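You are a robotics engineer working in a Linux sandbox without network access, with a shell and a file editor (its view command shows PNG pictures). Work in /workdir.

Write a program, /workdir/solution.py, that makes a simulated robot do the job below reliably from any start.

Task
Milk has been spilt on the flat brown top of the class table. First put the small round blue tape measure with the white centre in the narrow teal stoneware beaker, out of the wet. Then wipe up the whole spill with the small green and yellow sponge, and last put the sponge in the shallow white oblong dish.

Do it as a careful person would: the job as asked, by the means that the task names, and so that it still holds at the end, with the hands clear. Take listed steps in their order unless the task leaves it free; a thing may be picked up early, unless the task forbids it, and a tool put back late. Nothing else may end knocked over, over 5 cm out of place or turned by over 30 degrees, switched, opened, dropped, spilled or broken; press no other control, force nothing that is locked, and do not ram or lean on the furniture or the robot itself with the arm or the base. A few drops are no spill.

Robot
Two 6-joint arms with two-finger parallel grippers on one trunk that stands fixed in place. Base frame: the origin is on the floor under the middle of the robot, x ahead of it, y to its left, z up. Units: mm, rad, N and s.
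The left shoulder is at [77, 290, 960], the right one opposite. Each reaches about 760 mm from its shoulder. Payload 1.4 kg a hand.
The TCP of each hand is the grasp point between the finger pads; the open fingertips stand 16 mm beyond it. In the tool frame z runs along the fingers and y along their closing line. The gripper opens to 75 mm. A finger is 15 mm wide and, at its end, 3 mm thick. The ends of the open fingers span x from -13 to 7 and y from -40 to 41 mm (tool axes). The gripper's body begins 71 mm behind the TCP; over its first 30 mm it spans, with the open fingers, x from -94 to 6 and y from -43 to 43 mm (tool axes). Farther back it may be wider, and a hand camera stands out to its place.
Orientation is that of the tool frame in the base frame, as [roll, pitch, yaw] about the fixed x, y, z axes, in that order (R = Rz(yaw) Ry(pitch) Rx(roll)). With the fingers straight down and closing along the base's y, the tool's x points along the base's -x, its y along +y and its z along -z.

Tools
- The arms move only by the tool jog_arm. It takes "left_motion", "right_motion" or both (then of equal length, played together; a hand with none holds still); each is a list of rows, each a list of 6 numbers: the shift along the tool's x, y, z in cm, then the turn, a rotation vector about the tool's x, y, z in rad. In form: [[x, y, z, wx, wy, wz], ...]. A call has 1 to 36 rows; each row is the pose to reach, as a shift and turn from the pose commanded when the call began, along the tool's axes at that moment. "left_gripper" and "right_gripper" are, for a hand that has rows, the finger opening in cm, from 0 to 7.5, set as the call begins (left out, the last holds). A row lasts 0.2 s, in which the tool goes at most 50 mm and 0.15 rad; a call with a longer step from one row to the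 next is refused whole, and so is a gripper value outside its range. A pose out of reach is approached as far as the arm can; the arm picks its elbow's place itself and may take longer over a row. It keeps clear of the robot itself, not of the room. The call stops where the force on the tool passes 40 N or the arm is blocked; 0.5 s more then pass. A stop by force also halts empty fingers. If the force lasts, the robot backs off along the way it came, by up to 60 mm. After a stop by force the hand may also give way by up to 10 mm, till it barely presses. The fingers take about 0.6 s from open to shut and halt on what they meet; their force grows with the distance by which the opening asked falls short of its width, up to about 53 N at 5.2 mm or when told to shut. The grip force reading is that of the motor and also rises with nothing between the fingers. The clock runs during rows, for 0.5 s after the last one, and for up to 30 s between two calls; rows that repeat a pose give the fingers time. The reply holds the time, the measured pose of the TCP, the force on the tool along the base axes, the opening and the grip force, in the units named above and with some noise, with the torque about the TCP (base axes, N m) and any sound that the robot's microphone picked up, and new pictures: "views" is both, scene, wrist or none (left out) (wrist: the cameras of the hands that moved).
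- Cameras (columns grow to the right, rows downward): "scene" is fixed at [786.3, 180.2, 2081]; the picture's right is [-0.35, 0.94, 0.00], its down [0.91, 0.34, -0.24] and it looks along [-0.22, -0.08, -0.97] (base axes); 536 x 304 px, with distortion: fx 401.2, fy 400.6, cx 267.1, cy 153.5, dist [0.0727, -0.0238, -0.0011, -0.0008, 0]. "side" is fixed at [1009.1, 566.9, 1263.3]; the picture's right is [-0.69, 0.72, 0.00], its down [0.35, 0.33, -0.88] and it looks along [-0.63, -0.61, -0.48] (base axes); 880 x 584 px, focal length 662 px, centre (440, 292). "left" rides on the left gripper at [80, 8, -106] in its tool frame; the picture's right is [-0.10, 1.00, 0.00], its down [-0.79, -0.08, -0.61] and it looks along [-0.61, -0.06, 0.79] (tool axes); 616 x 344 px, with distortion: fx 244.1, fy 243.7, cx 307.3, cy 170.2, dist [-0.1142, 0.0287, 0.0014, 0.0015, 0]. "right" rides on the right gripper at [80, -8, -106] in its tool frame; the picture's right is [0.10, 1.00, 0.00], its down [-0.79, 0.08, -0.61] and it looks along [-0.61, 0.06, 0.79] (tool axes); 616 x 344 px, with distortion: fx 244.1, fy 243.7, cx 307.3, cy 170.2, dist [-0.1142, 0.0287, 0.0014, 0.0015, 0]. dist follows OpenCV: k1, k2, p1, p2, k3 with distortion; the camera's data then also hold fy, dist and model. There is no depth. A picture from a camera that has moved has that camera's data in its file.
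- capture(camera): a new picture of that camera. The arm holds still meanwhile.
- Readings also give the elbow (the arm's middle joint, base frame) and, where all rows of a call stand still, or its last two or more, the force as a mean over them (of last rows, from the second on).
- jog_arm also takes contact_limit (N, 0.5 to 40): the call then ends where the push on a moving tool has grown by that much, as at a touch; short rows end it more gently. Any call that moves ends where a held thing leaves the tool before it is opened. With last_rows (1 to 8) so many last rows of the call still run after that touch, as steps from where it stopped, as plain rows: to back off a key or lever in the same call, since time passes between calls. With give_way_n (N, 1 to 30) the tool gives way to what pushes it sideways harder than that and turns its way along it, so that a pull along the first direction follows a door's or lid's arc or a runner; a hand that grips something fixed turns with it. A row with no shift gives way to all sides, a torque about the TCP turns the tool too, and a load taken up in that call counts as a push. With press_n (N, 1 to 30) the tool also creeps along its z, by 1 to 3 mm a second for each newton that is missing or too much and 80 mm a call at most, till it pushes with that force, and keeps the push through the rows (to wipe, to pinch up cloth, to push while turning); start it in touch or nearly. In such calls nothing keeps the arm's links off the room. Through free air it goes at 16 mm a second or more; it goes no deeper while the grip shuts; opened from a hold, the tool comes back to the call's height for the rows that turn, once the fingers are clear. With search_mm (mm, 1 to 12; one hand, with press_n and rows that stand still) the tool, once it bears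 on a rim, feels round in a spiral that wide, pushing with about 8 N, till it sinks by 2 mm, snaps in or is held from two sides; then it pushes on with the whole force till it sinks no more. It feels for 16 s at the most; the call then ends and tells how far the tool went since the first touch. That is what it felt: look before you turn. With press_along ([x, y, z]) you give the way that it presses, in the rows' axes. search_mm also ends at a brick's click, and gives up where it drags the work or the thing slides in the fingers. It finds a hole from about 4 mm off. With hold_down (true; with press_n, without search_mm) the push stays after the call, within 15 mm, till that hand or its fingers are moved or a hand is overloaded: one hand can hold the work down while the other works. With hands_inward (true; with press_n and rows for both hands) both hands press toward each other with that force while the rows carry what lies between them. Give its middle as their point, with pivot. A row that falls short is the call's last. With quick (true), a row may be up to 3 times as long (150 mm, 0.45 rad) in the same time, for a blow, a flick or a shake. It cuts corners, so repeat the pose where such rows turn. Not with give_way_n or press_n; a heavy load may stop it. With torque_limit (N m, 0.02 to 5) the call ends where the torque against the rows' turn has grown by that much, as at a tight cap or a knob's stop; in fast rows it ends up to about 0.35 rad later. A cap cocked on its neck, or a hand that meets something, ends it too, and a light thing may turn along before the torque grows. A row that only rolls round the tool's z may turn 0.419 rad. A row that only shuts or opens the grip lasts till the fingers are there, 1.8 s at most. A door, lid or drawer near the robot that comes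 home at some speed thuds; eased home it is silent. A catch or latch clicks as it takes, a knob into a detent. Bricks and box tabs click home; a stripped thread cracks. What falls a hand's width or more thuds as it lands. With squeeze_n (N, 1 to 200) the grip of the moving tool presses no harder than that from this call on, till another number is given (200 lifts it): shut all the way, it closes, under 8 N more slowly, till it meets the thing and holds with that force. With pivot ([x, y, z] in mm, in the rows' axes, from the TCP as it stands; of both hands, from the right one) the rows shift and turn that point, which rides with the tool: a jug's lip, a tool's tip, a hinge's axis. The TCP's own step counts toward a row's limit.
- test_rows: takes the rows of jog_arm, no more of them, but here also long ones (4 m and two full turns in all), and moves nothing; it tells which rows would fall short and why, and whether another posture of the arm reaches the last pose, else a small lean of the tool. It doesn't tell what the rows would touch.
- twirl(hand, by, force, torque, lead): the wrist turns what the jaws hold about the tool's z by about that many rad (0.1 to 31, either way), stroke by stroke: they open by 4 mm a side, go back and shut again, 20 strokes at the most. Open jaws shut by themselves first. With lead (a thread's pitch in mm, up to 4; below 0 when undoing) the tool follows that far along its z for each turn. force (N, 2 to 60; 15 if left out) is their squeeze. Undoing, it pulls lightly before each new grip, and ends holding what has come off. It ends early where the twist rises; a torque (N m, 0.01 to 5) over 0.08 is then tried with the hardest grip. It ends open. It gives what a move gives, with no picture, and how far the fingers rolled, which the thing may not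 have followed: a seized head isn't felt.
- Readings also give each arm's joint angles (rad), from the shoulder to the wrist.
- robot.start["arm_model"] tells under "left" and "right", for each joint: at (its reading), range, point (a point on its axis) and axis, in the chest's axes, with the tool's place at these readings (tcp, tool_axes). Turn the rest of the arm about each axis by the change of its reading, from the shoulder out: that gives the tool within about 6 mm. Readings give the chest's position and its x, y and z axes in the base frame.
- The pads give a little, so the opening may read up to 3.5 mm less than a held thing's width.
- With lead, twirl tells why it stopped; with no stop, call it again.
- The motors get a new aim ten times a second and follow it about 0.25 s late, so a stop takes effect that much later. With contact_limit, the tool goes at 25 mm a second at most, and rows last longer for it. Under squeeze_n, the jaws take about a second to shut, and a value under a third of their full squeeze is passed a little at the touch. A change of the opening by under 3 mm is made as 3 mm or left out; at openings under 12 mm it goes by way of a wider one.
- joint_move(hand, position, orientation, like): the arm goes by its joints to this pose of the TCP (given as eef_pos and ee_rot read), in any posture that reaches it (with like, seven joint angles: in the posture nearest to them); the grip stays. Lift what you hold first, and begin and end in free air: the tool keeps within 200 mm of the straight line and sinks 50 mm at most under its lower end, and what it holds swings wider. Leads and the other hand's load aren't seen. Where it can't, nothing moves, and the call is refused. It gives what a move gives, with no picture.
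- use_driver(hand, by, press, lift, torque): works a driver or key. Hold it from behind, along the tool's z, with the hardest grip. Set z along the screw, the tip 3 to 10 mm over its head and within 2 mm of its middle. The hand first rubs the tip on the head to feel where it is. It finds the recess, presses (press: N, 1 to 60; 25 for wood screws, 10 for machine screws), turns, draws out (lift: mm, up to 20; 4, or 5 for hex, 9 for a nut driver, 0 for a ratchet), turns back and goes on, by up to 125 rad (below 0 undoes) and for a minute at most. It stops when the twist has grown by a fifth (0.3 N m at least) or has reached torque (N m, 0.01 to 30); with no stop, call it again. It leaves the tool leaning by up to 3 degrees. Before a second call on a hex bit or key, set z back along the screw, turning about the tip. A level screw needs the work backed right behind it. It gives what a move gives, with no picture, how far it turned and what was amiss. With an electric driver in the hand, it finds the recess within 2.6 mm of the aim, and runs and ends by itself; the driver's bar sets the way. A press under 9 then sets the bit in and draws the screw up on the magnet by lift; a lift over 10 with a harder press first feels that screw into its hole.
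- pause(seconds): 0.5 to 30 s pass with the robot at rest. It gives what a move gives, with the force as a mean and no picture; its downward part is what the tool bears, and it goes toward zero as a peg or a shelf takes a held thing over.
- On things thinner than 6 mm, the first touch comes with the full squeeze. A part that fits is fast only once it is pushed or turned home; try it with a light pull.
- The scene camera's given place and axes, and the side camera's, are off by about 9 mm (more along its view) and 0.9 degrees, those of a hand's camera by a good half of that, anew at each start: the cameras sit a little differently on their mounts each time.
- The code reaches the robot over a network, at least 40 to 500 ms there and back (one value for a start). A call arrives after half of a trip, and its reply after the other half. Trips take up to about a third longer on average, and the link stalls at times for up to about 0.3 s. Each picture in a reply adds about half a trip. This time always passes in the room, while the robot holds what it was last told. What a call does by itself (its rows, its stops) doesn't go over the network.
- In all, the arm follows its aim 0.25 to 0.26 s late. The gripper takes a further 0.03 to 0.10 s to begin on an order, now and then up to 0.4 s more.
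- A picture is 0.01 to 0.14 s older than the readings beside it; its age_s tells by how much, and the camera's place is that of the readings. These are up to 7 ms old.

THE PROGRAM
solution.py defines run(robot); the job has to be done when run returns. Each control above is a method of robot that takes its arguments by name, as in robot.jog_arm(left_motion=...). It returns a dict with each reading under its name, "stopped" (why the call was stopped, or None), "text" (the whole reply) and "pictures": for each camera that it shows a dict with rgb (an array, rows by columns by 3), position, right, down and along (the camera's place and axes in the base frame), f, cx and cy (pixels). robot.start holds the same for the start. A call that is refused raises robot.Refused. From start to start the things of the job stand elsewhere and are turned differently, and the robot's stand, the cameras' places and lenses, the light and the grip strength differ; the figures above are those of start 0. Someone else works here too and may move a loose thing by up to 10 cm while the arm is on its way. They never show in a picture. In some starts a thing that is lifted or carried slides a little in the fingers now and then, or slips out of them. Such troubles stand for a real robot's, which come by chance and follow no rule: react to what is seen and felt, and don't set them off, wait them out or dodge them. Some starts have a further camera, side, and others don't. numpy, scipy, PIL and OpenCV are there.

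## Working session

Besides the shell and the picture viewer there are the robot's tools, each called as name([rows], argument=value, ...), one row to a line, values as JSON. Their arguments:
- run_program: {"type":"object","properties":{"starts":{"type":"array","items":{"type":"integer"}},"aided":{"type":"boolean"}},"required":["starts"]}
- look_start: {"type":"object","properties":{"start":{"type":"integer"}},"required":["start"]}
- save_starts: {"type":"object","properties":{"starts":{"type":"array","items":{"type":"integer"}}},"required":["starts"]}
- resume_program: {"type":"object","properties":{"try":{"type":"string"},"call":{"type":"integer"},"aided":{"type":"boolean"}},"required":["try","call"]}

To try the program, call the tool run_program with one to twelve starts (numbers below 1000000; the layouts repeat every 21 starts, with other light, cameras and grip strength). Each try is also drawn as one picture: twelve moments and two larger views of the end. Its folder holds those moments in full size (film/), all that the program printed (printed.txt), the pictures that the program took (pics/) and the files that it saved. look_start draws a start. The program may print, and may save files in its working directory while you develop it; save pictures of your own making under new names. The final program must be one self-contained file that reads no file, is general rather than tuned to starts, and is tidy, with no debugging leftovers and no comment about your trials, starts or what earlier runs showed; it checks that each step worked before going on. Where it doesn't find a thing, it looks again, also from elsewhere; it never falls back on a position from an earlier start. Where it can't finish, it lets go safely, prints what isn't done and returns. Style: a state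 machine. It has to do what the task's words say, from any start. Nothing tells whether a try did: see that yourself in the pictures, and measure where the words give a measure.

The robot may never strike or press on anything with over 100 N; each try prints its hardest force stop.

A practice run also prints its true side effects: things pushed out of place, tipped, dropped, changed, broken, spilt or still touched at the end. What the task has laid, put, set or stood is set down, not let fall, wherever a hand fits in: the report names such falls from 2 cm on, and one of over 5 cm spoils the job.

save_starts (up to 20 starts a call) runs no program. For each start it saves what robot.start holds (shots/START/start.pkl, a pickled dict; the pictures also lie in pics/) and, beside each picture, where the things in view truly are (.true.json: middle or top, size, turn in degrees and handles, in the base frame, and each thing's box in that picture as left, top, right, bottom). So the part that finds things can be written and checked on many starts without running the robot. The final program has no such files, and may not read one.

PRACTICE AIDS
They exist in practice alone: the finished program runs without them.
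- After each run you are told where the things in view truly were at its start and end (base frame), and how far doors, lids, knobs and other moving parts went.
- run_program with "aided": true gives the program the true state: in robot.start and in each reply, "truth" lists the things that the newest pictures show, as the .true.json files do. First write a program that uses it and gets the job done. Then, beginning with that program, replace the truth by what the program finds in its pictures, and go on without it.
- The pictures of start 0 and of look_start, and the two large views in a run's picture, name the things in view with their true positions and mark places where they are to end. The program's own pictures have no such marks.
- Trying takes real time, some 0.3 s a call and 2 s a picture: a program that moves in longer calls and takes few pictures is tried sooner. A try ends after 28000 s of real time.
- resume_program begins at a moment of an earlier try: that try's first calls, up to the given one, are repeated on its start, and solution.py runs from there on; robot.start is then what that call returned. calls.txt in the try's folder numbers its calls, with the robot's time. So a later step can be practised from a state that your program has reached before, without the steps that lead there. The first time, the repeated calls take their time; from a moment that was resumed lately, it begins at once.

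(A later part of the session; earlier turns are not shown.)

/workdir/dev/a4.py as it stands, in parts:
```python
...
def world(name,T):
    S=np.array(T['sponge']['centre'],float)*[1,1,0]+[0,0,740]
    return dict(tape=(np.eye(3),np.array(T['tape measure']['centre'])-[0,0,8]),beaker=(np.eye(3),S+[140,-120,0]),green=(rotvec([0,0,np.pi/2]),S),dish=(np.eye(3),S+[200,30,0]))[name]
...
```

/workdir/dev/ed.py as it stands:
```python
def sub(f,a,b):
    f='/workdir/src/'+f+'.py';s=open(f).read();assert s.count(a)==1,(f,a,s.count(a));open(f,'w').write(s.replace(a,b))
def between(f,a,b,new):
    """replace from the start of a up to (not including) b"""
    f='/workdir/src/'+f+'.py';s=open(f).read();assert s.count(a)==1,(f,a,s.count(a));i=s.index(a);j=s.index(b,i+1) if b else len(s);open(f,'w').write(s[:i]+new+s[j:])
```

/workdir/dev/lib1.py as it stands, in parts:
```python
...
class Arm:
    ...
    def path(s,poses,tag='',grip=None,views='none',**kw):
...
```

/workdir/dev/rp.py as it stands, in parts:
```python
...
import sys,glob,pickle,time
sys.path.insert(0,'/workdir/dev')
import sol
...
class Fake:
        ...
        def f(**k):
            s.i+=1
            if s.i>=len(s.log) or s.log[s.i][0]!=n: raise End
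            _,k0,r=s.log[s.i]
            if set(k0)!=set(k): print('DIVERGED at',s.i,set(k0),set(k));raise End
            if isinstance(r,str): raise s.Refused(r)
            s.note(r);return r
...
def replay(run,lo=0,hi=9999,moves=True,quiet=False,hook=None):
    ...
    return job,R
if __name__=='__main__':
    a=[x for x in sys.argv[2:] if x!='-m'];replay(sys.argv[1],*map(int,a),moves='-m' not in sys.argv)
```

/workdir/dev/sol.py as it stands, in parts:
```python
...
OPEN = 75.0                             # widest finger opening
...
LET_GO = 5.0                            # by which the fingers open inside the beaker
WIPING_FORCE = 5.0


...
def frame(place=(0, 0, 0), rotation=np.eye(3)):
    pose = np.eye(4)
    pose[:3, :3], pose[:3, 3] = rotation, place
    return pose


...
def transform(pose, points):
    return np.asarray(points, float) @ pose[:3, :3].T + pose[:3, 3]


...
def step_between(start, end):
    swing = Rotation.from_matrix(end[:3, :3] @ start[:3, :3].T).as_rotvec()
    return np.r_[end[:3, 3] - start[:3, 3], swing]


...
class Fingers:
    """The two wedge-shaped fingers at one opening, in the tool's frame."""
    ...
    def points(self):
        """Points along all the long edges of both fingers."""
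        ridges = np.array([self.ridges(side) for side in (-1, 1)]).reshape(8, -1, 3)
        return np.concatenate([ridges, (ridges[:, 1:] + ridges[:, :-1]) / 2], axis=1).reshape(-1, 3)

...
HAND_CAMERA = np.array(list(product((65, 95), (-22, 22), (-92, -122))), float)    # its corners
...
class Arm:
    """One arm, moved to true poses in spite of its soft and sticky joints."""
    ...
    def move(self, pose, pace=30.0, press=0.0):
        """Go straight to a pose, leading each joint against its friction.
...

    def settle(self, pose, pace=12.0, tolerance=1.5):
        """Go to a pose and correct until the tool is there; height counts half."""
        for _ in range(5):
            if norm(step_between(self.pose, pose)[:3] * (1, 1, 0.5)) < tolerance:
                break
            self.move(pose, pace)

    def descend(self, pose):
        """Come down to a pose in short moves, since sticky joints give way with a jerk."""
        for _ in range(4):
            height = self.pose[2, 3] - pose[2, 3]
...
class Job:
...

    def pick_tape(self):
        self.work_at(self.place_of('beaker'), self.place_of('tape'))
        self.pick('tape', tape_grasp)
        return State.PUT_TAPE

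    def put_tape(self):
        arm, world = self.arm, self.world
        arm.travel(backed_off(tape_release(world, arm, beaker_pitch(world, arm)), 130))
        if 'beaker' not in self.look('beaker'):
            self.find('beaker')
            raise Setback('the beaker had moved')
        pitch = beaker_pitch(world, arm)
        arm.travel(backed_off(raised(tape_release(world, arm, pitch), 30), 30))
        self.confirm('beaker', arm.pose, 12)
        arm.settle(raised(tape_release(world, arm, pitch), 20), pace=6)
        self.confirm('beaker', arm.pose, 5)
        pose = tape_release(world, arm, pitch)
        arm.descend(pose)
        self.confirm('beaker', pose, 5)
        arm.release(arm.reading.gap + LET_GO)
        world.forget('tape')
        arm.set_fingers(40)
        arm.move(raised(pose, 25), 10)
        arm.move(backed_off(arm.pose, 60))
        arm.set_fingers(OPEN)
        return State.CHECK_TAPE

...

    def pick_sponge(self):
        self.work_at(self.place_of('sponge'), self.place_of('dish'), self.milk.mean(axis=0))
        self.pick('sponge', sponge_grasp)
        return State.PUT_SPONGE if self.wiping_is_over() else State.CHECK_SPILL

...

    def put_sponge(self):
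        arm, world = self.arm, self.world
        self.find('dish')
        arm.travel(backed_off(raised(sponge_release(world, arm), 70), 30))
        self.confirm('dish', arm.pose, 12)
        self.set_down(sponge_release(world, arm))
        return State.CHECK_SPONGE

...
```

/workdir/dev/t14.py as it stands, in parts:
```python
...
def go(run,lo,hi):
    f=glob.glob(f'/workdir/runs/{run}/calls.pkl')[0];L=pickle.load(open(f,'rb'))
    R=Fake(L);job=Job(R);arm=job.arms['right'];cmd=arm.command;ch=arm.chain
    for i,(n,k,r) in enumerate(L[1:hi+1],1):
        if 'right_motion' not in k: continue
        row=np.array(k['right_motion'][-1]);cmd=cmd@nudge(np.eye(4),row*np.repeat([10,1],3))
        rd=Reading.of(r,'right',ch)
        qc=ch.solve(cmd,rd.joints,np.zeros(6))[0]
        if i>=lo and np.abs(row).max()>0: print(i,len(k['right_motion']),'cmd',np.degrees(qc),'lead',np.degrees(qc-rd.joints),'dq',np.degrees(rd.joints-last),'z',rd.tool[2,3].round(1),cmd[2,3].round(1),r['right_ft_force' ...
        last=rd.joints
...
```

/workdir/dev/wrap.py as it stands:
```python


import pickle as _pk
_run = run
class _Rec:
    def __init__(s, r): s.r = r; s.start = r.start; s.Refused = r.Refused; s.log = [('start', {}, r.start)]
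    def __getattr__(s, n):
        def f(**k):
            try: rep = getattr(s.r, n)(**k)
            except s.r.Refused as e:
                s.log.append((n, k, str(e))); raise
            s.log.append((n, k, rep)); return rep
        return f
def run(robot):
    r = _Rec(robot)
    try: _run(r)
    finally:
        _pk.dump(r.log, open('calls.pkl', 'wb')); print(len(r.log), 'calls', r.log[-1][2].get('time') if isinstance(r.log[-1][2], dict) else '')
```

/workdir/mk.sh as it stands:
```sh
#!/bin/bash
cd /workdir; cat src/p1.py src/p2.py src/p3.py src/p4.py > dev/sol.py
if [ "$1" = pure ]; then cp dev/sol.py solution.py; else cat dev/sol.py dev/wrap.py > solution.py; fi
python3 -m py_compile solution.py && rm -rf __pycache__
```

```bash
cd /workdir && cp dev/final_a.py solution.py && cat runs/026_start1016/printed.txt; python3 dev/rp.py 026_start1016 0 36 | cut -c1-170
cat > dev/camz.py <<'E'
"""per run: camera-corner height over the table, at the lowest pose of each state, and pitch"""
import sys,glob,os
sys.path.insert(0,'/workdir/dev')
from multiprocessing import Pool
import rp, sol
from sol import *
def one(run):
    out={};cur=['']
    s0=Arm.send
    def send(self,poses,**o):
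        r=s0(self,poses,**o)
        import inspect
        st=[f.function for f in inspect.stack() if f.function in('pick_tape','pick_sponge','wipe','put_sponge')]
        if st:
            p=self.pose;z=transform(p,HAND_CAMERA)[:,2].min()-self.world.table
            if st[0] not in out or z<out[st[0]][0]: out[st[0]]=(z,np.degrees(np.arccos(-p[2,2])),r[self.hand+'_ft_force'][2])
        return r
    Arm.send=send
    try: rp.replay(run,quiet=True)
    except Exception as e: out['err']=(0,0,0)
    Arm.send=s0
    return run+' '+' | '.join(f'{k} z{v[0]:.0f} p{v[1]:.0f} F{v[2]:.0f}' for k,v in out.items())
if __name__=='__main__':
    runs=[os.path.basename(os.path.dirname(f)) for a in sys.argv[1:] for f in sorted(glob.glob(f'/workdir/runs/{a}*/calls.pkl'))]
    with Pool(4) as p:
        for l in p.imap(one,runs): print(l,flush=True)
E
nproc; OMP_NUM_THREADS=1 timeout 550 python3 dev/camz.py 026 023 022 2>&1 | cut -c1-200
```

```text
98 calls None
  0 == SURVEY
  0    look s  |SP 1.0/1.00/1.0 [-6.9 -0.8 -0.4] |DI 1.0/0.99/1.0 [-8.7 -2.2 -0.4] |BE 1.0/1.00/0.9 [-8.1 -0.1 -0.4] |TA 1.0/0.79/1.0 [-11.3  -2.3  -0.4]
  0    look l  |SP 0.8/1.00/1.0 [-5.4 -2.8 -1.3] |DI 0.4/1.00/1.0 [-7.4 -5.  -1.3] |TA 1.0/1.00/1.0 [-8.7 -4.3 -1.3]
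  0    look r  |sp 0.3/1.00/1.0  |be 0.2/1.00/1.0  |TA 0.8/1.00/0.9 [-4.7 -4.9 -2.1]
  1   2.9 l [330. 330. 978.] y-0 p0 err [-2.3 -1.5 -1.3] [0. 1. 0.] gap 75.0 
  1 == PICK_TAPE
  2   5.7 r [ 407. -167.  947.] y21 p5 err [-1.8 -0.7  1. ] [ 0. -0. -0.] gap 75.0 
  3    look r  |be 0.3/0.95/1.0  |TA 1.0/1.00/0.9 [-4.4  1.6 -1.8]
  4  10.8 r [ 324. -175.  890.] y7 p25 err [ 0.3 -0.9  0.3] [ 0. -0.  0.] gap 75.0 
  5    look r  |SP 0.9/0.98/1.0 [-8.3 -1.3 -1.6] |BE 1.0/0.80/1.0 [-9.1 -2.  -1.6] |TA 1.0/0.97/0.9 [-8.9  0.8 -1.5]
  6  14.9 r [ 349. -173.  827.] y8 p25 err [-1.8 -1.4  0.2] [ 0.  0. -0.] gap 75.0 
  7    look r  |SP 0.7/0.94/1.0 [-8.6 -2.  -2.8] |be 0.5/0.64/1.0  |TA 1.0/1.00/0.9 [-8.8  0.5 -2.7]
  8  18.4 r [ 368. -170.  785.] y7 p25 err [-1.  -0.8  0.3] [-0.  0. -0.] gap 75.0 
  9    look r  |SP 0.7/0.86/1.0 [-8.6 -2.2 -3.4] |TA 1.0/1.00/0.9 [-8.8  1.1 -3.3]
 10  21.7 r [ 383. -167.  752.] y5 p25 err [-1.9 -0.5  1.9] [0. 0. 0.] gap 75.0 
 11  23.1 r [ 383. -167.  752.] y5 p25 err [-1.8 -0.2  1.7] [0. 0. 0.] gap 74.8 
 12  24.5 r [ 383. -167.  752.] y5 p25 err [-2.  -0.   1.1] [0. 0. 0.] gap 74.8 
 13  26.0 r [ 383. -167.  752.] y5 p25 err [-2.1  0.2  1.1] [-0.  0.  0.] gap 74.8 
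 14  27.4 r [ 383. -167.  752.] y5 p25 err [-1.9 -0.5  1. ] [-0.  1.  0.] gap 74.8 
 15    look r  |SP 0.6/0.95/1.0 [-9.2 -2.5 -3.5] |TA 1.0/1.00/0.9 [-8.8  0.7 -3.3]
 17  34.5 r [ 388. -167.  867.] y4 p26 err [-1.1  0.1 -1. ] [-0.  0. -0.] gap 51.1 
 17 == PUT_TAPE
 18  37.6 r [563. -86. 926.] y23 p39 err [-0.5 -0.7 -1.1] [ 0.  0. -0.] gap 50.9 
 19    look r  |SP 0.5/0.97/1.0 [-7.   2.4 -5.7] |DI 1.0/0.83/1.0 [-9.2  0.  -7.6] |BE 0.9/0.73/1.0 [-9.2  0.2 -5.6] |TA 0.7/0.98/0.9 [-7.6 -1.4 -5.2]
 20  41.2 r [619. -59. 881.] y23 p39 err [ 0.2 -2.4 -0.9] [-0. -0.  0.] gap 50.9 
 21    look r  |DI 1.0/0.79/0.9 [-9.8  0.7 -7.3] |BE 0.6/0.77/1.0 [-9.8  0.4 -5.4] |TA 0.7/1.00/0.9 [-6.6  0.7 -6.2]
 22  45.1 r [634. -52. 847.] y23 p39 err [ 0.3 -1.2  1.6] [-0.  0.  0.] gap 50.9 
 23  46.7 r [634. -52. 847.] y23 p39 err [ 1.8  0.9 -1.5] [ 0. -0.  0.] gap 50.9 
 24  48.1 r [634. -52. 847.] y23 p39 err [-1.9 -0.2 -4.9] [-0.  1. -0.] gap 50.9 
 25  49.8 r [634. -52. 847.] y23 p39 err [ 1.1 -1.   0.6] [ 0. -0. -0.] gap 50.9 
 26  51.6 r [634. -52. 847.] y23 p39 err [ 0.6 -0.2  1.2] [-0. -0.  0.] gap 50.9 
 27    look r  |DI 0.9/0.83/0.9 [-9.2  0.9 -7.5] |BE 0.6/0.73/1.0 [-9.2  0.4 -5.5] |TA 0.7/1.00/0.9 [-7.  1. -7.]
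 28  54.7 r [635. -52. 837.] y23 p39 err [-0.9 -0.8  0.7] [-0.  0. -0.] gap 50.9 
 29  56.5 r [635. -52. 827.] y23 p39 err [-1.7 -0.5 -5. ] [-0.  0.  0.] gap 50.9 
 30    look r  |DI 0.8/0.84/0.9 [-8.8  0.9 -7.5] |BE 0.7/0.84/1.0 [-9.4 -0.  -5.5] |TA 0.7/0.67/0.9 [-2.3  2.  -1.8]
 33  63.2 r [635. -52. 852.] y23 p39 err [-0.2  1.2 -2.6] [-0.  0.  0.] gap 39.9 
 34  65.1 r [600. -66. 896.] y23 p39 err [-0.  -1.1 -5.4] [-0.  0. -0.] gap 39.9 
 35 == CHECK_TAPE
 36  70.7 r [ 330. -330.  974.] y-0 p0 err [ 0.5 -0.1 -0.3] [-0. -0.  0.] gap 74.8 
2
026_start1016 pick_tape z58 p26 F6 | pick_sponge z31 p42 F2 | wipe z27 p42 F8 | put_sponge z28 p48 F2
023_start100 pick_tape z100 p5 F3 | pick_sponge z29 p42 F1 | wipe z28 p43 F6 | put_sponge z30 p49 F1
023_start101 pick_tape z81 p15 F3
023_start103 pick_tape z12 p46 F2 | pick_sponge z28 p42 F-3 | wipe z26 p42 F7 | put_sponge z154 p35 F-1
023_start104 pick_tape z81 p15 F9
023_start105 pick_tape z81 p15 F9 | pick_sponge z141 p42 F-0
023_start9 pick_tape z99 p5 F3
022_start100 pick_tape z114 p15 F1
022_start101 pick_tape z80 p15 F2 | pick_sponge z31 p42 F1 | wipe z26 p43 F4 | put_sponge z26 p45 F1
022_start102 pick_tape z82 p15 F7 | pick_sponge z27 p42 F-1 | wipe z26 p42 F7 | put_sponge z25 p49 F1
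022_start103 pick_tape z113 p15 F2
022_start104 pick_tape z78 p16 F5 | pick_sponge z28 p42 F-1 | wipe z27 p42 F2 | put_sponge z23 p51 F2
022_start105 pick_tape z80 p15 F8 | pick_sponge z30 p42 F0 | wipe z27 p42 F6 | put_sponge z34 p46 F2
022_start106 pick_tape z80 p15 F2 | pick_sponge z45 p36 F1 | wipe z41 p37 F6 | put_sponge z35 p49 F2
022_start107 pick_tape z82 p15 F7 | pick_sponge z31 p42 F1 | wipe z28 p43 F3 | put_sponge z28 p49 F-0
022_start108 pick_tape z134 p5 F2
022_start109 pick_tape z91 p25 F2
022_start110 pick_tape z81 p15 F4 | pick_sponge z166 p36 F-1
022_start111 pick_tape z81 p15 F7 | pick_sponge z29 p42 F0 | wipe z25 p42 F7 | put_sponge z27 p49 F1
PICK_TAPE: the tape is not seen where it was
DIVERGED at 95 {'left_gripper', 'squeeze_n', 'left_motion'} {'left_motion'}
PICK_TAPE: the tape is not seen where it was
CHECK_TAPE: the right arm fell short
DIVERGED at 12 {'right_motion', 'views'} {'right_motion'}
PICK_TAPE: the tape has moved
CHECK_TAPE: the right arm fell short
DIVERGED at 14 {'right_motion', 'views'} {'right_motion'}
DIVERGED at 42 {'left_motion', 'views'} {'left_motion'}
DIVERGED at 14 {'squeeze_n', 'right_gripper', 'right_motion'} {'right_motion'}
PUT_TAPE: the right arm stopped: injected loss
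DIVERGED at 29 {'squeeze_n', 'right_gripper', 'right_motion'} {'right_motion'}
DIVERGED at 48 {'left_motion', 'views'} {'left_motion'}
PUT_TAPE: the right arm fell short
DIVERGED at 15 {'right_motion', 'views'} {'squeeze_n', 'right_gripper', 'right_motion'}
PICK_TAPE: the tape has moved
CHECK_TAPE: the right arm fell short
DIVERGED at 12 {'right_motion', 'views'} {'right_motion'}
PICK_TAPE: the tape is not seen where it was
CHECK_TAPE: the right arm fell short
DIVERGED at 12 {'right_motion', 'views'} {'right_motion'}
```

```bash
cd /workdir && cat > solution.py <<'E'
import pickle
def run(robot):
    print(robot.start['text'])
    out = [robot.start, robot.capture(camera='scene'), robot.capture(camera='right')]
    try: out.append(robot.capture(camera='side'))
    except robot.Refused as e: print(e)
    pickle.dump(out, open('state.pkl', 'wb'))
E
```

```text
(no output)
```

resume_program(try="025_start1016", call=28, aided=true)

```text
start 1016: the program ran to its end; ended at 56 s after 3 calls; force stops 0; side effects: sponge was laid on the spill, not wiped over it; picture: runs/027_start1016/film.png
truly, at the start (base frame, mm): tape measure middle [396.0, -168.0, 748.0], turned -60.0 degrees; stoneware beaker middle [650.0, -50.0, 783.0], turned 0.0 degrees; sponge middle [510.0, 70.0, 756.0]; wool soap dish top [710.0, 100.0, 746.0], turned 0.0 degrees; cotton reel middle [479.0, -67.0, 763.0], turned -25.0 degrees; punch needle pack middle [552.0, -211.0, 752.0], turned -35.0 degrees; marker pen middle [585.0, -73.0, 749.0], turned -60.0 degrees
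truly, at the end (base frame, mm): tape measure middle [425.0, -118.0, 748.0], turned -61.0 degrees; stoneware beaker middle [650.0, -50.0, 783.0], turned 0.0 degrees; sponge middle [510.0, 70.0, 756.0]; wool soap dish top [710.0, 100.0, 746.0], turned 0.0 degrees; cotton reel middle [479.0, -67.0, 763.0], turned -25.0 degrees; punch needle pack middle [552.0, -211.0, 752.0], turned -35.0 degrees; marker pen middle [585.0, -73.0, 749.0], turned -60.0 degrees; yarn ball middle [674.0, -175.0, 780.0], turned 10.0 degrees; yarn ball middle [699.0, -285.0, 780.0], turned -15.0 degrees; yarn ball middle [775.0, -84.0, 780.0], turned -20.0 degrees; stacking chair middle [463.0, 150.0, 414.0], turned 90.0 degrees; wool soap dish middle [710.0, 100.0, 748.0], turned 0.0 degrees; yarn ball middle [841.0, -269.0, 780.0], turned -20.0 degrees
time: 54.6
left_eef_pos: [332.9, 327.0, 977.6]
left_ee_rot: [-3.135, 0.012, 3.135]
left_ft_force: [-2.6, -1.2, -0.3]
left_moment: [0.05, 0.02, 0.06]
left_finger_gap: 75.0
left_grasp_force: 0.0
left_joint angles: [-0.089, 0.164, 0.0, 1.655, 1.311, 1.562, -0.096]
left_elbow: [123.0, 305.9, 1219.9]
right_eef_pos: [418.3, -118.0, 758.3]
right_ee_rot: [3.133, 0.8, -2.672]
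right_ft_force: [-13.9, -6.1, 13.6]
right_moment: [-0.12, 0.04, -0.22]
right_finger_gap: 74.8
right_grasp_force: 0.0
right_joint angles: [0.466, 0.538, 0.0, 2.416, -0.611, 1.562, -0.002]
right_elbow: [199.0, -230.0, 1187.0]
right joints allow a turn about the tool's z of: [2.094, -2.094]
chest position: [-0.4, -0.2, 959.8]
chest axes: [[1.0, 0.0, 0.0005], [0.0, 1.0, 0.0], [-0.0005, 0.0, 1.0]]
```

resume_program(try="025_start1016", call=29, aided=true)

```text
start 1016: the program ran to its end; ended at 58 s after 3 calls; force stops 1, the hardest at 40 N; side effects: sponge was laid on the spill, not wiped over it; picture: runs/028_start1016/film.png
truly, at the start (base frame, mm): tape measure middle [396.0, -168.0, 748.0], turned -60.0 degrees; stoneware beaker middle [650.0, -50.0, 783.0], turned 0.0 degrees; sponge middle [510.0, 70.0, 756.0]; wool soap dish top [710.0, 100.0, 746.0], turned 0.0 degrees; cotton reel middle [479.0, -67.0, 763.0], turned -25.0 degrees; punch needle pack middle [552.0, -211.0, 752.0], turned -35.0 degrees; marker pen middle [585.0, -73.0, 749.0], turned -60.0 degrees
truly, at the end (base frame, mm): tape measure middle [425.0, -118.0, 748.0], turned -61.0 degrees; stoneware beaker middle [650.0, -50.0, 783.0], turned 0.0 degrees; sponge middle [510.0, 70.0, 756.0]; wool soap dish top [710.0, 100.0, 746.0], turned 0.0 degrees; cotton reel middle [479.0, -67.0, 763.0], turned -25.0 degrees; punch needle pack middle [552.0, -211.0, 752.0], turned -35.0 degrees; marker pen middle [585.0, -73.0, 749.0], turned -60.0 degrees; yarn ball middle [674.0, -175.0, 780.0], turned 10.0 degrees; yarn ball middle [699.0, -285.0, 780.0], turned -15.0 degrees; yarn ball middle [775.0, -84.0, 780.0], turned -20.0 degrees; wool soap dish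 middle [710.0, 100.0, 748.0], turned 0.0 degrees; stacking chair middle [463.0, 150.0, 414.0], turned 90.0 degrees; yarn ball middle [841.0, -269.0, 780.0], turned -20.0 degrees
time: 56.0
left_eef_pos: [333.0, 327.0, 977.7]
left_ee_rot: [-3.135, 0.012, 3.135]
left_ft_force: [-1.1, -0.8, 0.0]
left_moment: [0.02, 0.0, 0.03]
left_finger_gap: 75.0
left_grasp_force: 0.0
left_joint angles: [-0.089, 0.164, 0.0, 1.655, 1.311, 1.564, -0.096]
left_elbow: [123.0, 305.9, 1219.9]
right_eef_pos: [422.7, -114.4, 759.2]
right_ee_rot: [3.136, 0.817, -2.662]
right_ft_force: [1.3, 0.3, -1.9]
right_moment: [-0.01, 0.12, 0.0]
right_finger_gap: 75.0
right_grasp_force: 0.0
right_joint angles: [0.469, 0.548, 0.0, 2.405, -0.628, 1.559, -0.007]
right_elbow: [201.0, -229.0, 1185.0]
right joints allow a turn about the tool's z of: [2.094, -2.094]
chest position: [-0.0, -0.2, 959.8]
chest axes: [[1.0, 0.0, 0.0], [0.0, 1.0, 0.0], [0.0, 0.0, 1.0]]
stops so far: 1, the hardest at 40 N
stopped in row 3 (right hand): the force on the tool passed its limit at 40 N (the readings are from after the stop); the commanded pose is now the measured one
```

resume_program(try="025_start1016", call=22, aided=true)

```text
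start 1016: the program ran to its end; ended at 48 s after 3 calls; force stops 0; side effects: sponge was laid on the spill, not wiped over it; picture: runs/029_start1016/film.png
truly, at the start (base frame, mm): tape measure middle [396.0, -168.0, 748.0], turned -60.0 degrees; stoneware beaker middle [650.0, -50.0, 783.0], turned 0.0 degrees; sponge middle [510.0, 70.0, 756.0]; wool soap dish top [710.0, 100.0, 746.0], turned 0.0 degrees; cotton reel middle [479.0, -67.0, 763.0], turned -25.0 degrees; punch needle pack middle [552.0, -211.0, 752.0], turned -35.0 degrees; marker pen middle [585.0, -73.0, 749.0], turned -60.0 degrees
truly, at the end (base frame, mm): tape measure middle [425.0, -118.0, 748.0], turned -61.0 degrees; stoneware beaker middle [650.0, -50.0, 783.0], turned 0.0 degrees; sponge middle [510.0, 70.0, 756.0]; wool soap dish top [710.0, 100.0, 746.0], turned 0.0 degrees; cotton reel middle [479.0, -67.0, 763.0], turned -25.0 degrees; punch needle pack middle [552.0, -211.0, 752.0], turned -35.0 degrees; marker pen middle [585.0, -73.0, 749.0], turned -60.0 degrees; yarn ball middle [674.0, -175.0, 780.0], turned 10.0 degrees; yarn ball middle [699.0, -285.0, 780.0], turned -15.0 degrees; yarn ball middle [775.0, -84.0, 780.0], turned -20.0 degrees; stacking chair middle [463.0, 150.0, 414.0], turned 90.0 degrees; wool soap dish middle [710.0, 100.0, 748.0], turned 0.0 degrees; yarn ball middle [841.0, -269.0, 780.0], turned -20.0 degrees
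time: 46.2
left_eef_pos: [332.8, 327.0, 977.6]
left_ee_rot: [-3.135, 0.012, 3.135]
left_ft_force: [-2.8, -1.2, -0.4]
left_moment: [0.05, 0.03, 0.06]
left_finger_gap: 75.0
left_grasp_force: 0.0
left_joint angles: [-0.089, 0.162, 0.0, 1.656, 1.311, 1.562, -0.096]
left_elbow: [123.0, 305.9, 1219.9]
right_eef_pos: [417.5, -117.9, 758.6]
right_ee_rot: [3.135, 0.809, -2.674]
right_ft_force: [-6.1, -3.3, 5.3]
right_moment: [0.17, 0.06, 0.07]
right_finger_gap: 74.8
right_grasp_force: 0.0
right_joint angles: [0.469, 0.536, 0.0, 2.426, -0.628, 1.564, 0.0]
right_elbow: [198.0, -230.0, 1187.0]
right joints allow a turn about the tool's z of: [2.094, -2.094]
chest position: [-0.1, -0.2, 959.8]
chest axes: [[1.0, 0.0, 0.0001], [0.0, 1.0, 0.0], [-0.0001, 0.0, 1.0]]
```

```bash
cd /workdir && cp dev/final_a.py solution.py && ls runs | tail -4
```

```text
026_start1016
027_start1016
028_start1016
029_start1016
```

```bash
cd /workdir && sed -n 140,166p solution.py && cat > dev/fz.py <<'E'
"""vertical force after each move inside settle, by fingertip height over the estimated table"""
import sys,glob,os,io,contextlib,inspect,pickle
sys.path.insert(0,'/workdir/dev')
from multiprocessing import Pool
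import rp, sol
from sol import *
def one(run):
    out=[];s0=Arm.send
    def send(self,poses,**o):
        r=s0(self,poses,**o)
        st=inspect.stack(0);fn=[f.function for f in st]
        if 'settle' in fn:
            loc=st[fn.index('settle')].frame.f_locals
            p=self.pose;z=transform(p,Fingers(OPEN).points())[:,2].min()-self.world.table
            state=[f for f in fn if f in('pick_tape','pick_sponge','put_tape','put_sponge')]
            out.append((run,state[0] if state else '',z,np.array(r[self.hand+'_ft_force']),step_between(loc['pose'],p)[:3],loc['_']))
        return r
    Arm.send=send
    with contextlib.redirect_stdout(io.StringIO()):
        try: rp.replay(run,quiet=True)
        except Exception as e: pass
    Arm.send=s0
    return out
if __name__=='__main__':
    runs=[os.path.basename(os.path.dirname(f)) for a in sys.argv[1:] for f in sorted(glob.glob(f'/workdir/runs/{a}*/calls.pkl'))]
    with Pool(2) as p: A=[x for l in p.imap(one,runs) for x in l]
    pickle.dump(A,open('/workdir/dev/fz.pkl','wb'))
    for st in('pick_tape','put_tape','pick_sponge','put_sponge'):
        for low in (0,1):
            F=np.array([a[3] for a in A if a[1]==st and (a[2]<7)==low])
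            if len(F): print(st,'low' if low else 'air',len(F),'Fz pct',np.percentile(F[:,2],[0,5,50,90,99,100]).round(1),'|F|',np.percentile(norm(F,axis=1),[50,90,100]).round(1))
    last=None
    for a in A:
        if a[1]=='pick_tape' and a[2]<7:
            if a[0]!=last: print('\n',a[0][:3],a[0][9:],end=': ');last=a[0]
            print(f'F{a[3][2]:.0f}/z{a[2]:.1f}/e{norm(a[4][:2]):.1f}',end=' ')
E
OMP_NUM_THREADS=1 timeout 570 python3 dev/fz.py 026 023 022 021 019 018 2>&1 | cut -c1-200
```

```text
# ---------------------------------------------------------------- pictures

@dataclass
class Reading:
    """What the motors of one arm tell."""
    hand: str
    joints: np.ndarray
    tool: np.ndarray
    gap: float

    @classmethod
    def of(cls, reply, hand, chain):
        rotation = Rotation.from_euler('xyz', reply[f'{hand}_ee_rot']).as_matrix()
        return cls(hand, np.array(reply[f'{hand}_joint angles'])[chain.used],
                   frame(reply[f'{hand}_eef_pos'], rotation), reply[f'{hand}_finger_gap'])


def log_colour(rgb):
    return np.log(rgb + 8)


def sample(image, pixels):
    pixels = np.asarray(pixels, np.float32)
    return cv2.remap(image, pixels[..., 0], pixels[..., 1], cv2.INTER_LINEAR,
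                     borderMode=cv2.BORDER_REPLICATE)


pick_tape air 73 Fz pct [-0.7  0.5  1.7  2.2  2.6  2.7] |F| [2.3 3.9 5.2]
pick_tape low 126 Fz pct [2.  2.5 7.  9.  9.7 9.9] |F| [ 7.7  9.5 11.1]
put_tape air 60 Fz pct [-1.9 -1.6 -0.5  0.4  1.2  1.3] |F| [ 7.6 10.2 14.2]
pick_sponge air 77 Fz pct [-2.8 -1.3  1.3  2.1  2.6  2.7] |F| [2.7 5.5 6.9]
put_sponge air 30 Fz pct [-3.  -2.1  0.5  1.5  2.7  2.8] |F| [ 7.2 14.  17. ]

 026 1016: F4/z3.0/e2.0 F7/z2.8/e1.8 F6/z2.2/e2.0 F10/z2.2/e2.1 F8/z2.1/e2.0 
 023 100: F4/z3.1/e0.7 
 023 101: F3/z2.1/e0.9 
 023 103: F5/z2.0/e3.0 F8/z1.7/e1.1 
 023 104: F2/z2.3/e3.0 F5/z2.3/e2.9 F5/z2.3/e3.0 F8/z2.2/e3.1 F7/z2.2/e2.9 F7/z2.1/e3.7 F8/z2.0/e4.1 F8/z2.0/e4.1 F10/z1.8/e4.3 F9/z1.9/e4.2 
 023 105: F3/z2.9/e3.1 F6/z2.6/e2.7 F7/z2.4/e2.7 F8/z2.3/e2.8 F8/z2.3/e2.9 F8/z2.1/e3.2 F9/z1.9/e3.0 F8/z2.0/e3.3 F8/z1.9/e3.2 F9/z1.8/e3.2 
 023 9: F3/z2.1/e0.5 
 022 101: F3/z2.5/e0.5 
 022 102: F3/z2.8/e2.7 F5/z2.7/e2.3 F8/z2.4/e2.2 F7/z2.3/e2.3 F9/z2.0/e2.4 F10/z2.1/e2.9 F9/z2.0/e3.1 F9/z2.3/e3.5 F7/z2.5/e3.3 F9/z2.5/e3.2 
 022 104: F3/z2.0/e2.1 F5/z1.8/e2.3 F4/z1.9/e2.5 F6/z1.9/e2.7 F7/z2.0/e2.8 F7/z2.0/e2.6 F8/z1.9/e2.8 F7/z2.0/e2.4 
 022 105: F4/z3.2/e3.5 F6/z3.0/e3.0 F2/z3.4/e2.9 F5/z3.0/e3.2 F9/z2.9/e3.5 F7/z2.6/e3.3 F9/z2.1/e3.1 F9/z2.3/e2.8 F8/z2.4/e2.8 F8/z2.3/e2.9 
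 022 106: F2/z1.5/e0.6 
 022 107: F2/z2.8/e2.0 F4/z2.7/e1.6 F6/z2.5/e1.6 F7/z2.3/e1.4 
 022 110: F2/z3.1/e1.9 F4/z2.7/e1.8 F6/z2.7/e1.7 F7/z2.6/e1.7 F5/z2.5/e1.4 
 022 111: F3/z2.9/e1.4 F4/z2.9/e1.3 F6/z2.7/e1.3 F8/z2.4/e1.8 F8/z2.7/e1.3 
 021 18: F3/z1.9/e1.3 
 021 2: F2/z1.8/e1.4 
 021 35: F2/z2.8/e1.0 
 021 52: F3/z2.8/e2.6 F5/z2.7/e2.4 F7/z2.5/e2.4 F8/z2.7/e2.2 F8/z2.7/e2.3 F8/z2.5/e2.6 F9/z2.4/e2.6 F9/z2.1/e3.0 F9/z2.3/e3.0 F7/z2.4/e2.7 
 021 9: F3/z2.0/e0.4 
 019 18: F2/z2.2/e1.0 
 019 35: F2/z2.7/e2.3 F4/z2.5/e2.2 F5/z2.3/e1.7 F3/z2.7/e2.0 F4/z2.7/e1.8 
 019 52: F3/z3.0/e2.7 F4/z2.7/e2.2 F6/z2.6/e2.2 F8/z2.7/e2.5 F8/z2.7/e2.5 F8/z2.5/e3.0 F9/z2.4/e3.4 F8/z2.5/e3.3 F9/z2.5/e3.5 F8/z2.6/e3.4 
 019 7: F4/z2.1/e2.8 F5/z2.0/e2.2 F7/z2.0/e2.1 F9/z2.0/e1.9 F8/z2.0/e1.8 F8/z2.3/e2.4 
 018 35: F3/z3.2/e1.8 F5/z2.8/e1.6 F6/z2.6/e1.7 F8/z2.4/e2.2 F8/z2.5/e1.6 
 018 52: F3/z3.1/e2.8 F5/z3.0/e2.8 F6/z2.6/e2.7 F7/z2.6/e2.7 F8/z2.5/e2.8 F9/z2.3/e3.3 F9/z2.3/e3.4 F10/z2.2/e3.6 F7/z2.4/e3.7 F8/z2.4/e3.4 
 018 9: F3/z2.0/e1.0 
```

```bash
cd /workdir && python3 - <<'E'
import sys; sys.path.insert(0,'dev')
from ed import *
import subprocess
def where(t): return subprocess.run(['grep','-lF',t,*[f'src/p{i}.py' for i in (1,2,3,4)]],capture_output=True,text=True).stdout.split()[0][4:6]
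f=where('class Reading')
sub(f,"""    gap: float

""","""    gap: float
    upthrust: float

""")
sub(f,"""                   frame(reply[f'{hand}_eef_pos'], rotation), reply[f'{hand}_finger_gap'])
""","""                   frame(reply[f'{hand}_eef_pos'], rotation), reply[f'{hand}_finger_gap'],
                   reply[f'{hand}_ft_force'][2])
""")
f=where('WIPING_FORCE = ')
sub(f,"WIPING_FORCE = 5.0\n","TOUCH = 4.0                             # a greater upward force means that the tool touches\nWIPING_FORCE = 5.0\n")
f=where('def settle')
sub(f,'''        """Go to a pose and correct until the tool is there; height counts half."""
''','''        """Go to a pose and correct until the tool is there or touches; height counts half."""
''')
sub(f,'''                break
            self.move(pose, pace)
''','''                break
            self.move(pose, pace)
            if self.reading.upthrust > TOUCH:
                break
''')
E
grep -n "Reading(" src/*.py dev/*.py | grep -v "dev/sol.py\|final_a"; ./mk.sh && diff dev/final_a.py dev/sol.py
```

```text
30a31
> TOUCH = 4.0                             # a greater upward force means that the tool touches
148a150
>     upthrust: float
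154c156,157
<                    frame(reply[f'{hand}_eef_pos'], rotation), reply[f'{hand}_finger_gap'])
---
>                    frame(reply[f'{hand}_eef_pos'], rotation), reply[f'{hand}_finger_gap'],
>                    reply[f'{hand}_ft_force'][2])
806c809
<         """Go to a pose and correct until the tool is there; height counts half."""
---
>         """Go to a pose and correct until the tool is there or touches; height counts half."""
810a814,815
>             if self.reading.upthrust > TOUCH:
>                 break
```

run_program(starts=[1017,1020,1004], aided=true)

```text
start 1017: the program ran to its end; ended at 188 s after 94 calls; force stops 0; side effects: none; picture: runs/030_start1017/film.png
truly, at the start (base frame, mm): tape measure middle [391.0, -162.0, 748.0], turned 97.0 degrees; stoneware beaker middle [650.0, -50.0, 783.0], turned 0.0 degrees; sponge middle [510.0, 70.0, 756.0]; wool soap dish top [710.0, 100.0, 746.0], turned 0.0 degrees; cotton reel middle [479.0, -67.0, 763.0], turned -25.0 degrees; punch needle pack middle [552.0, -211.0, 752.0], turned -35.0 degrees; marker pen middle [585.0, -73.0, 749.0], turned -60.0 degrees
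truly, at the end (base frame, mm): tape measure middle [650.0, -50.0, 759.0], turned 95.0 degrees; stoneware beaker middle [650.0, -50.0, 783.0], turned 0.0 degrees; sponge middle [700.0, 98.0, 762.0]; wool soap dish top [710.0, 100.0, 746.0], turned 0.0 degrees; punch needle pack middle [552.0, -211.0, 752.0], turned -35.0 degrees; cotton reel middle [479.0, -67.0, 763.0], turned -25.0 degrees; yarn ball middle [699.0, -285.0, 780.0], turned -15.0 degrees; yarn ball middle [674.0, -175.0, 780.0], turned 10.0 degrees; marker pen middle [585.0, -73.0, 749.0], turned -60.0 degrees
truly, parts that move: straw mobile turns from -90 (shut) to 90 (open) degrees: 0 at the start, 0 to 0 on the way, 0 at the end
95 calls None

start 1020: the program ran to its end; ended at 227 s after 104 calls; force stops 0; side effects: none; picture: runs/030_start1020/film.png
truly, at the start (base frame, mm): tape measure middle [395.0, -165.0, 748.0], turned 106.0 degrees; stoneware beaker middle [650.0, -50.0, 783.0], turned 0.0 degrees; sponge middle [510.0, 70.0, 756.0]; wool soap dish top [710.0, 100.0, 746.0], turned 0.0 degrees; cotton reel middle [479.0, -67.0, 763.0], turned -25.0 degrees; punch needle pack middle [552.0, -211.0, 752.0], turned -35.0 degrees; marker pen middle [585.0, -73.0, 749.0], turned -60.0 degrees
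truly, at the end (base frame, mm): tape measure middle [651.0, -50.0, 758.0], turned 97.0 degrees; stoneware beaker middle [650.0, -50.0, 783.0], turned 0.0 degrees; sponge middle [704.0, 100.0, 762.0]; wool soap dish top [710.0, 100.0, 746.0], turned 0.0 degrees; punch needle pack middle [552.0, -211.0, 752.0], turned -35.0 degrees; cotton reel middle [479.0, -67.0, 763.0], turned -25.0 degrees; yarn ball middle [699.0, -285.0, 780.0], turned -15.0 degrees; yarn ball middle [674.0, -175.0, 780.0], turned 10.0 degrees; marker pen middle [585.0, -73.0, 749.0], turned -60.0 degrees
truly, parts that move: straw mobile turns from -90 (shut) to 90 (open) degrees: 0 at the start, 0 to 0 on the way, 0 at the end
PICK_TAPE: the tape is not seen where it was
105 calls None

start 1004: the program ran to its end; ended at 241 s after 112 calls; force stops 0; side effects: none; picture: runs/030_start1004/film.png
truly, at the start (base frame, mm): tape measure middle [395.0, -174.0, 748.0], turned 16.0 degrees; stoneware beaker middle [650.0, -50.0, 783.0], turned 0.0 degrees; sponge middle [510.0, 70.0, 756.0]; wool soap dish top [710.0, 100.0, 746.0], turned 0.0 degrees; cotton reel middle [479.0, -67.0, 763.0], turned -25.0 degrees; punch needle pack middle [552.0, -211.0, 752.0], turned -35.0 degrees
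truly, at the end (base frame, mm): tape measure middle [649.0, -50.0, 758.0], turned 1.0 degrees; stoneware beaker middle [650.0, -50.0, 783.0], turned 0.0 degrees; sponge middle [704.0, 98.0, 762.0]; wool soap dish top [710.0, 100.0, 746.0], turned 0.0 degrees; punch needle pack middle [552.0, -211.0, 752.0], turned -35.0 degrees; cotton reel middle [479.0, -67.0, 763.0], turned -25.0 degrees; yarn ball middle [699.0, -285.0, 780.0], turned -15.0 degrees; yarn ball middle [674.0, -175.0, 780.0], turned 10.0 degrees; marker pen middle [585.0, -73.0, 749.0], turned -60.0 degrees
truly, parts that move: straw mobile turns from -90 (shut) to 90 (open) degrees: 0 at the start, 0 to 0 on the way, 0 at the end
PICK_TAPE: the tape is not seen where it was
PUT_SPONGE: the dish is not seen where it was
113 calls None
```

```bash
cd /workdir && python3 dev/sum.py 030; echo; for s in 1017 1020; do echo "#### $s"; python3 dev/rp.py 030_start$s 10 48 -m | cut -c1-170 | grep -B0 -A6 "== PUT_TAPE" ; done; echo "### 1004"; python3 dev/rp.py 030_start1004 80 112 -m | cut -c1-150; python3 - <<'E'
import cv2, numpy as np, glob
fs=sorted(glob.glob('/workdir/runs/025_start1017/pics/*_right.png'))
print([f[-13:-10] for f in fs])
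ims=[]
for f in fs[6:12]:
    im=cv2.imread(f); cv2.putText(im,f[-13:-4],(5,20),0,0.7,(0,255,255),2); ims.append(im)
cv2.imwrite('/workdir/dev/s1017.png',np.vstack([np.hstack(ims[i:i+2]) for i in range(0,6,2)]))
E
```

```text
## 030_start1004 113 | 8 tape moved [ 395. -174.  748.] -> [ 429. -123.  748.] | 36 tape released at [649. -50. 758.] from [647. -53. 824.] | 63 sponge slid [-12.   8.  -0.] gap 28.3 | 102 sponge released at [704.  98. 762.] from [704.  98. 766.]
## 030_start1017 95 | 14 tape slid [6. 2. 5.] gap 51.8 | 23 tape released at [650. -50. 759.] from [645. -52. 828.] | 84 sponge released at [700.  98. 762.] from [697.  98. 774.]
## 030_start1020 105 | 8 tape moved [ 395. -165.  748.] -> [ 426. -111.  748.] | 37 tape released at [651. -50. 758.] from [646. -52. 823.] | 94 sponge released at [704. 100. 762.] from [703. 100. 765.]
#### 1017
 13 == PUT_TAPE
 15    look r  |SP 0.4/1.00/1.0 [-18.1  -5.4   0.9] |DI 1.0/0.83/1.0 [-19.9  -9.3  -1.1] |BE 0.9/0.91/1.0 [-21.   -8.    0.7] |TA 0.7/1.00/0.9 [-19.3  -5.7   0.5]
 17    look r  |DI 0.9/0.76/0.9 [-18.7  -7.3  -1.8] |BE 0.6/0.93/1.0 [-19.6  -5.7   0. ] |TA 0.7/1.00/0.9 [-17.5  -3.4   0.3]
 20    look r  |DI 0.8/0.80/0.8 [-17.   -5.6  -2.3] |BE 0.6/0.84/1.0 [-17.6  -4.   -0.5] |TA 0.7/1.00/0.9 [-15.   -2.6  -1.6]
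 22    look r  |DI 0.8/0.81/0.8 [-16.3  -4.9  -2.6] |BE 0.7/0.86/1.0 [-17.4  -3.9  -0.8] |TA 0.7/0.71/0.9 [-9.6 -0.8 -0.6]
 27 == CHECK_TAPE
 29    look s  |SP 1.0/1.00/1.0 [-15.8  -3.3  -0.6] |DI 1.0/0.99/1.0 [-16.4  -5.4  -0.6] |BE 1.0/0.86/1.0 [-16.6  -4.4  -0.8] |ta 1.0/0.51/0.8 
#### 1020
 26 == PUT_TAPE
 28    look r  |SP 0.3/1.00/1.0 [-9.3  2.8 -2.4] |DI 1.0/0.85/1.0 [-11.2   2.   -4.2] |BE 0.8/0.75/1.0 [-10.3   0.9  -2.3] |TA 0.7/1.00/0.9 [-6.2  1.  -2.9]
 30    look r  |DI 1.0/0.80/0.9 [-10.7   2.2  -4.2] |BE 0.5/0.79/1.0 [-10.    0.4  -2.3] |TA 0.7/1.00/0.9 [-7.   1.2 -2.2]
 33    look r  |DI 0.9/0.80/0.8 [-10.5   2.4  -4.2] |BE 0.5/0.71/1.0 [-9.9  0.5 -2.4] |TA 0.7/0.98/0.9 [-7.9  2.  -2.9]
 36    look r  |DI 0.8/0.83/0.8 [-10.5   2.6  -4.2] |BE 0.5/0.71/1.0 [-10.5   0.4  -2.4] |TA 0.7/0.88/1.0 [-7.6  1.2 -1.4]
 41 == CHECK_TAPE
 43    look s  |SP 1.0/1.00/1.0 [-9.1  2.5 -2.4] |DI 1.0/1.00/1.0 [-10.5   2.5  -2.2] |be 1.0/0.78/0.7  |ta 1.0/0.50/0.9 
### 1004
PICK_TAPE: the tape is not seen where it was
 82 == CHECK_SPILL
 85    look l  |DI 0.2/1.00/1.0 [-7.5 13.5 -2.6]
 87    look l  |DI 1.0/0.74/0.9 [-7.8 13.6 -2.7] |BE 1.0/0.89/0.8 [-7.  15.6 -0.7]
 87    film 0.0
 87 == PUT_SPONGE
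 89    look l  |DI 0.7/1.00/0.9 [-7.9 12.5 -3.1] |be 0.7/0.92/0.7 
 92    look l  |di 0.9/0.37/0.8  |be 0.2/1.00/0.6 
PUT_SPONGE: the dish is not seen where it was
 92 == RECOVER
 94 == PUT_SPONGE
 96    look l  |DI 0.7/0.98/0.9 [-6.8 14.1 -3.1] |be 0.7/0.90/0.7 
 99    look l  |DI 0.2/1.00/1.0 [-6.7 13.2 -3. ]
107 == CHECK_SPONGE
110    look l  |SP 1.0/0.96/1.0 [-15.5  16.9   8.7] |DI 0.7/0.98/0.9 [-8.2 14.7 -3.1] |BE 1.0/0.96/0.8 [-6.7 15.4 -1.1]
112    look s  |SP 1.0/1.00/1.0 [-11.3  15.2   6.5] |DI 1.0/1.00/1.0 [-9.2 15.3 -1.1] |BE 1.0/0.81/1.0 [-6.6 15.5 -1. ]
112 == FINISH
['000', '004', '006', '009', '011', '018', '027', '029', '033', '038', '041', '044', '047', '049', '053']
```

View /workdir/dev/s1017.png

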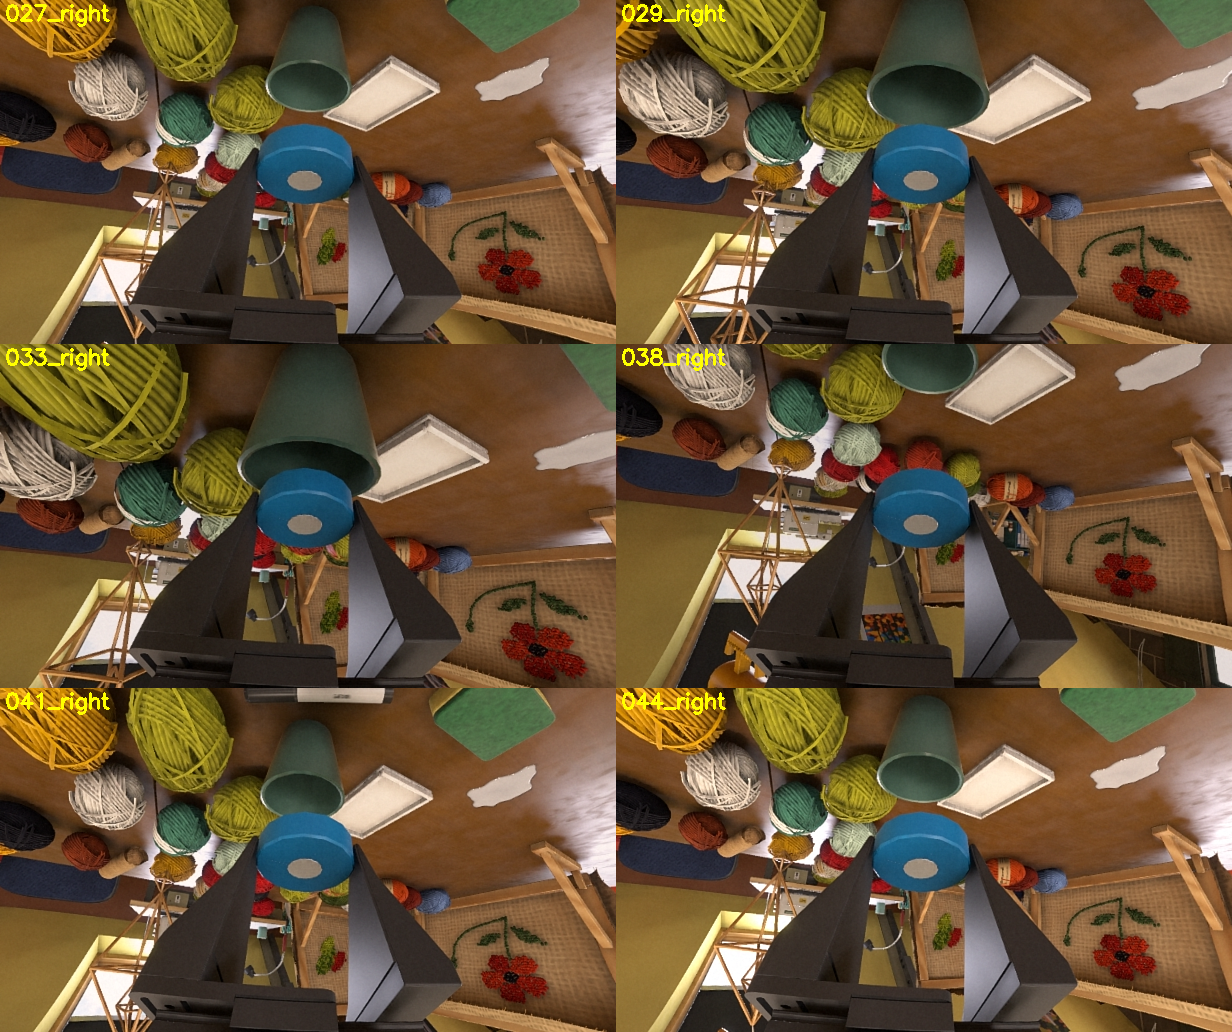

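```bash
cd /workdir && ./mk.sh pure && cp solution.py dev/final_b.py && grep -c -i -E "truth|pickle|open\(" solution.py; awk 'length>100' solution.py | wc -l; wc -l solution.py
```

```text
0
0
1319 solution.py
```

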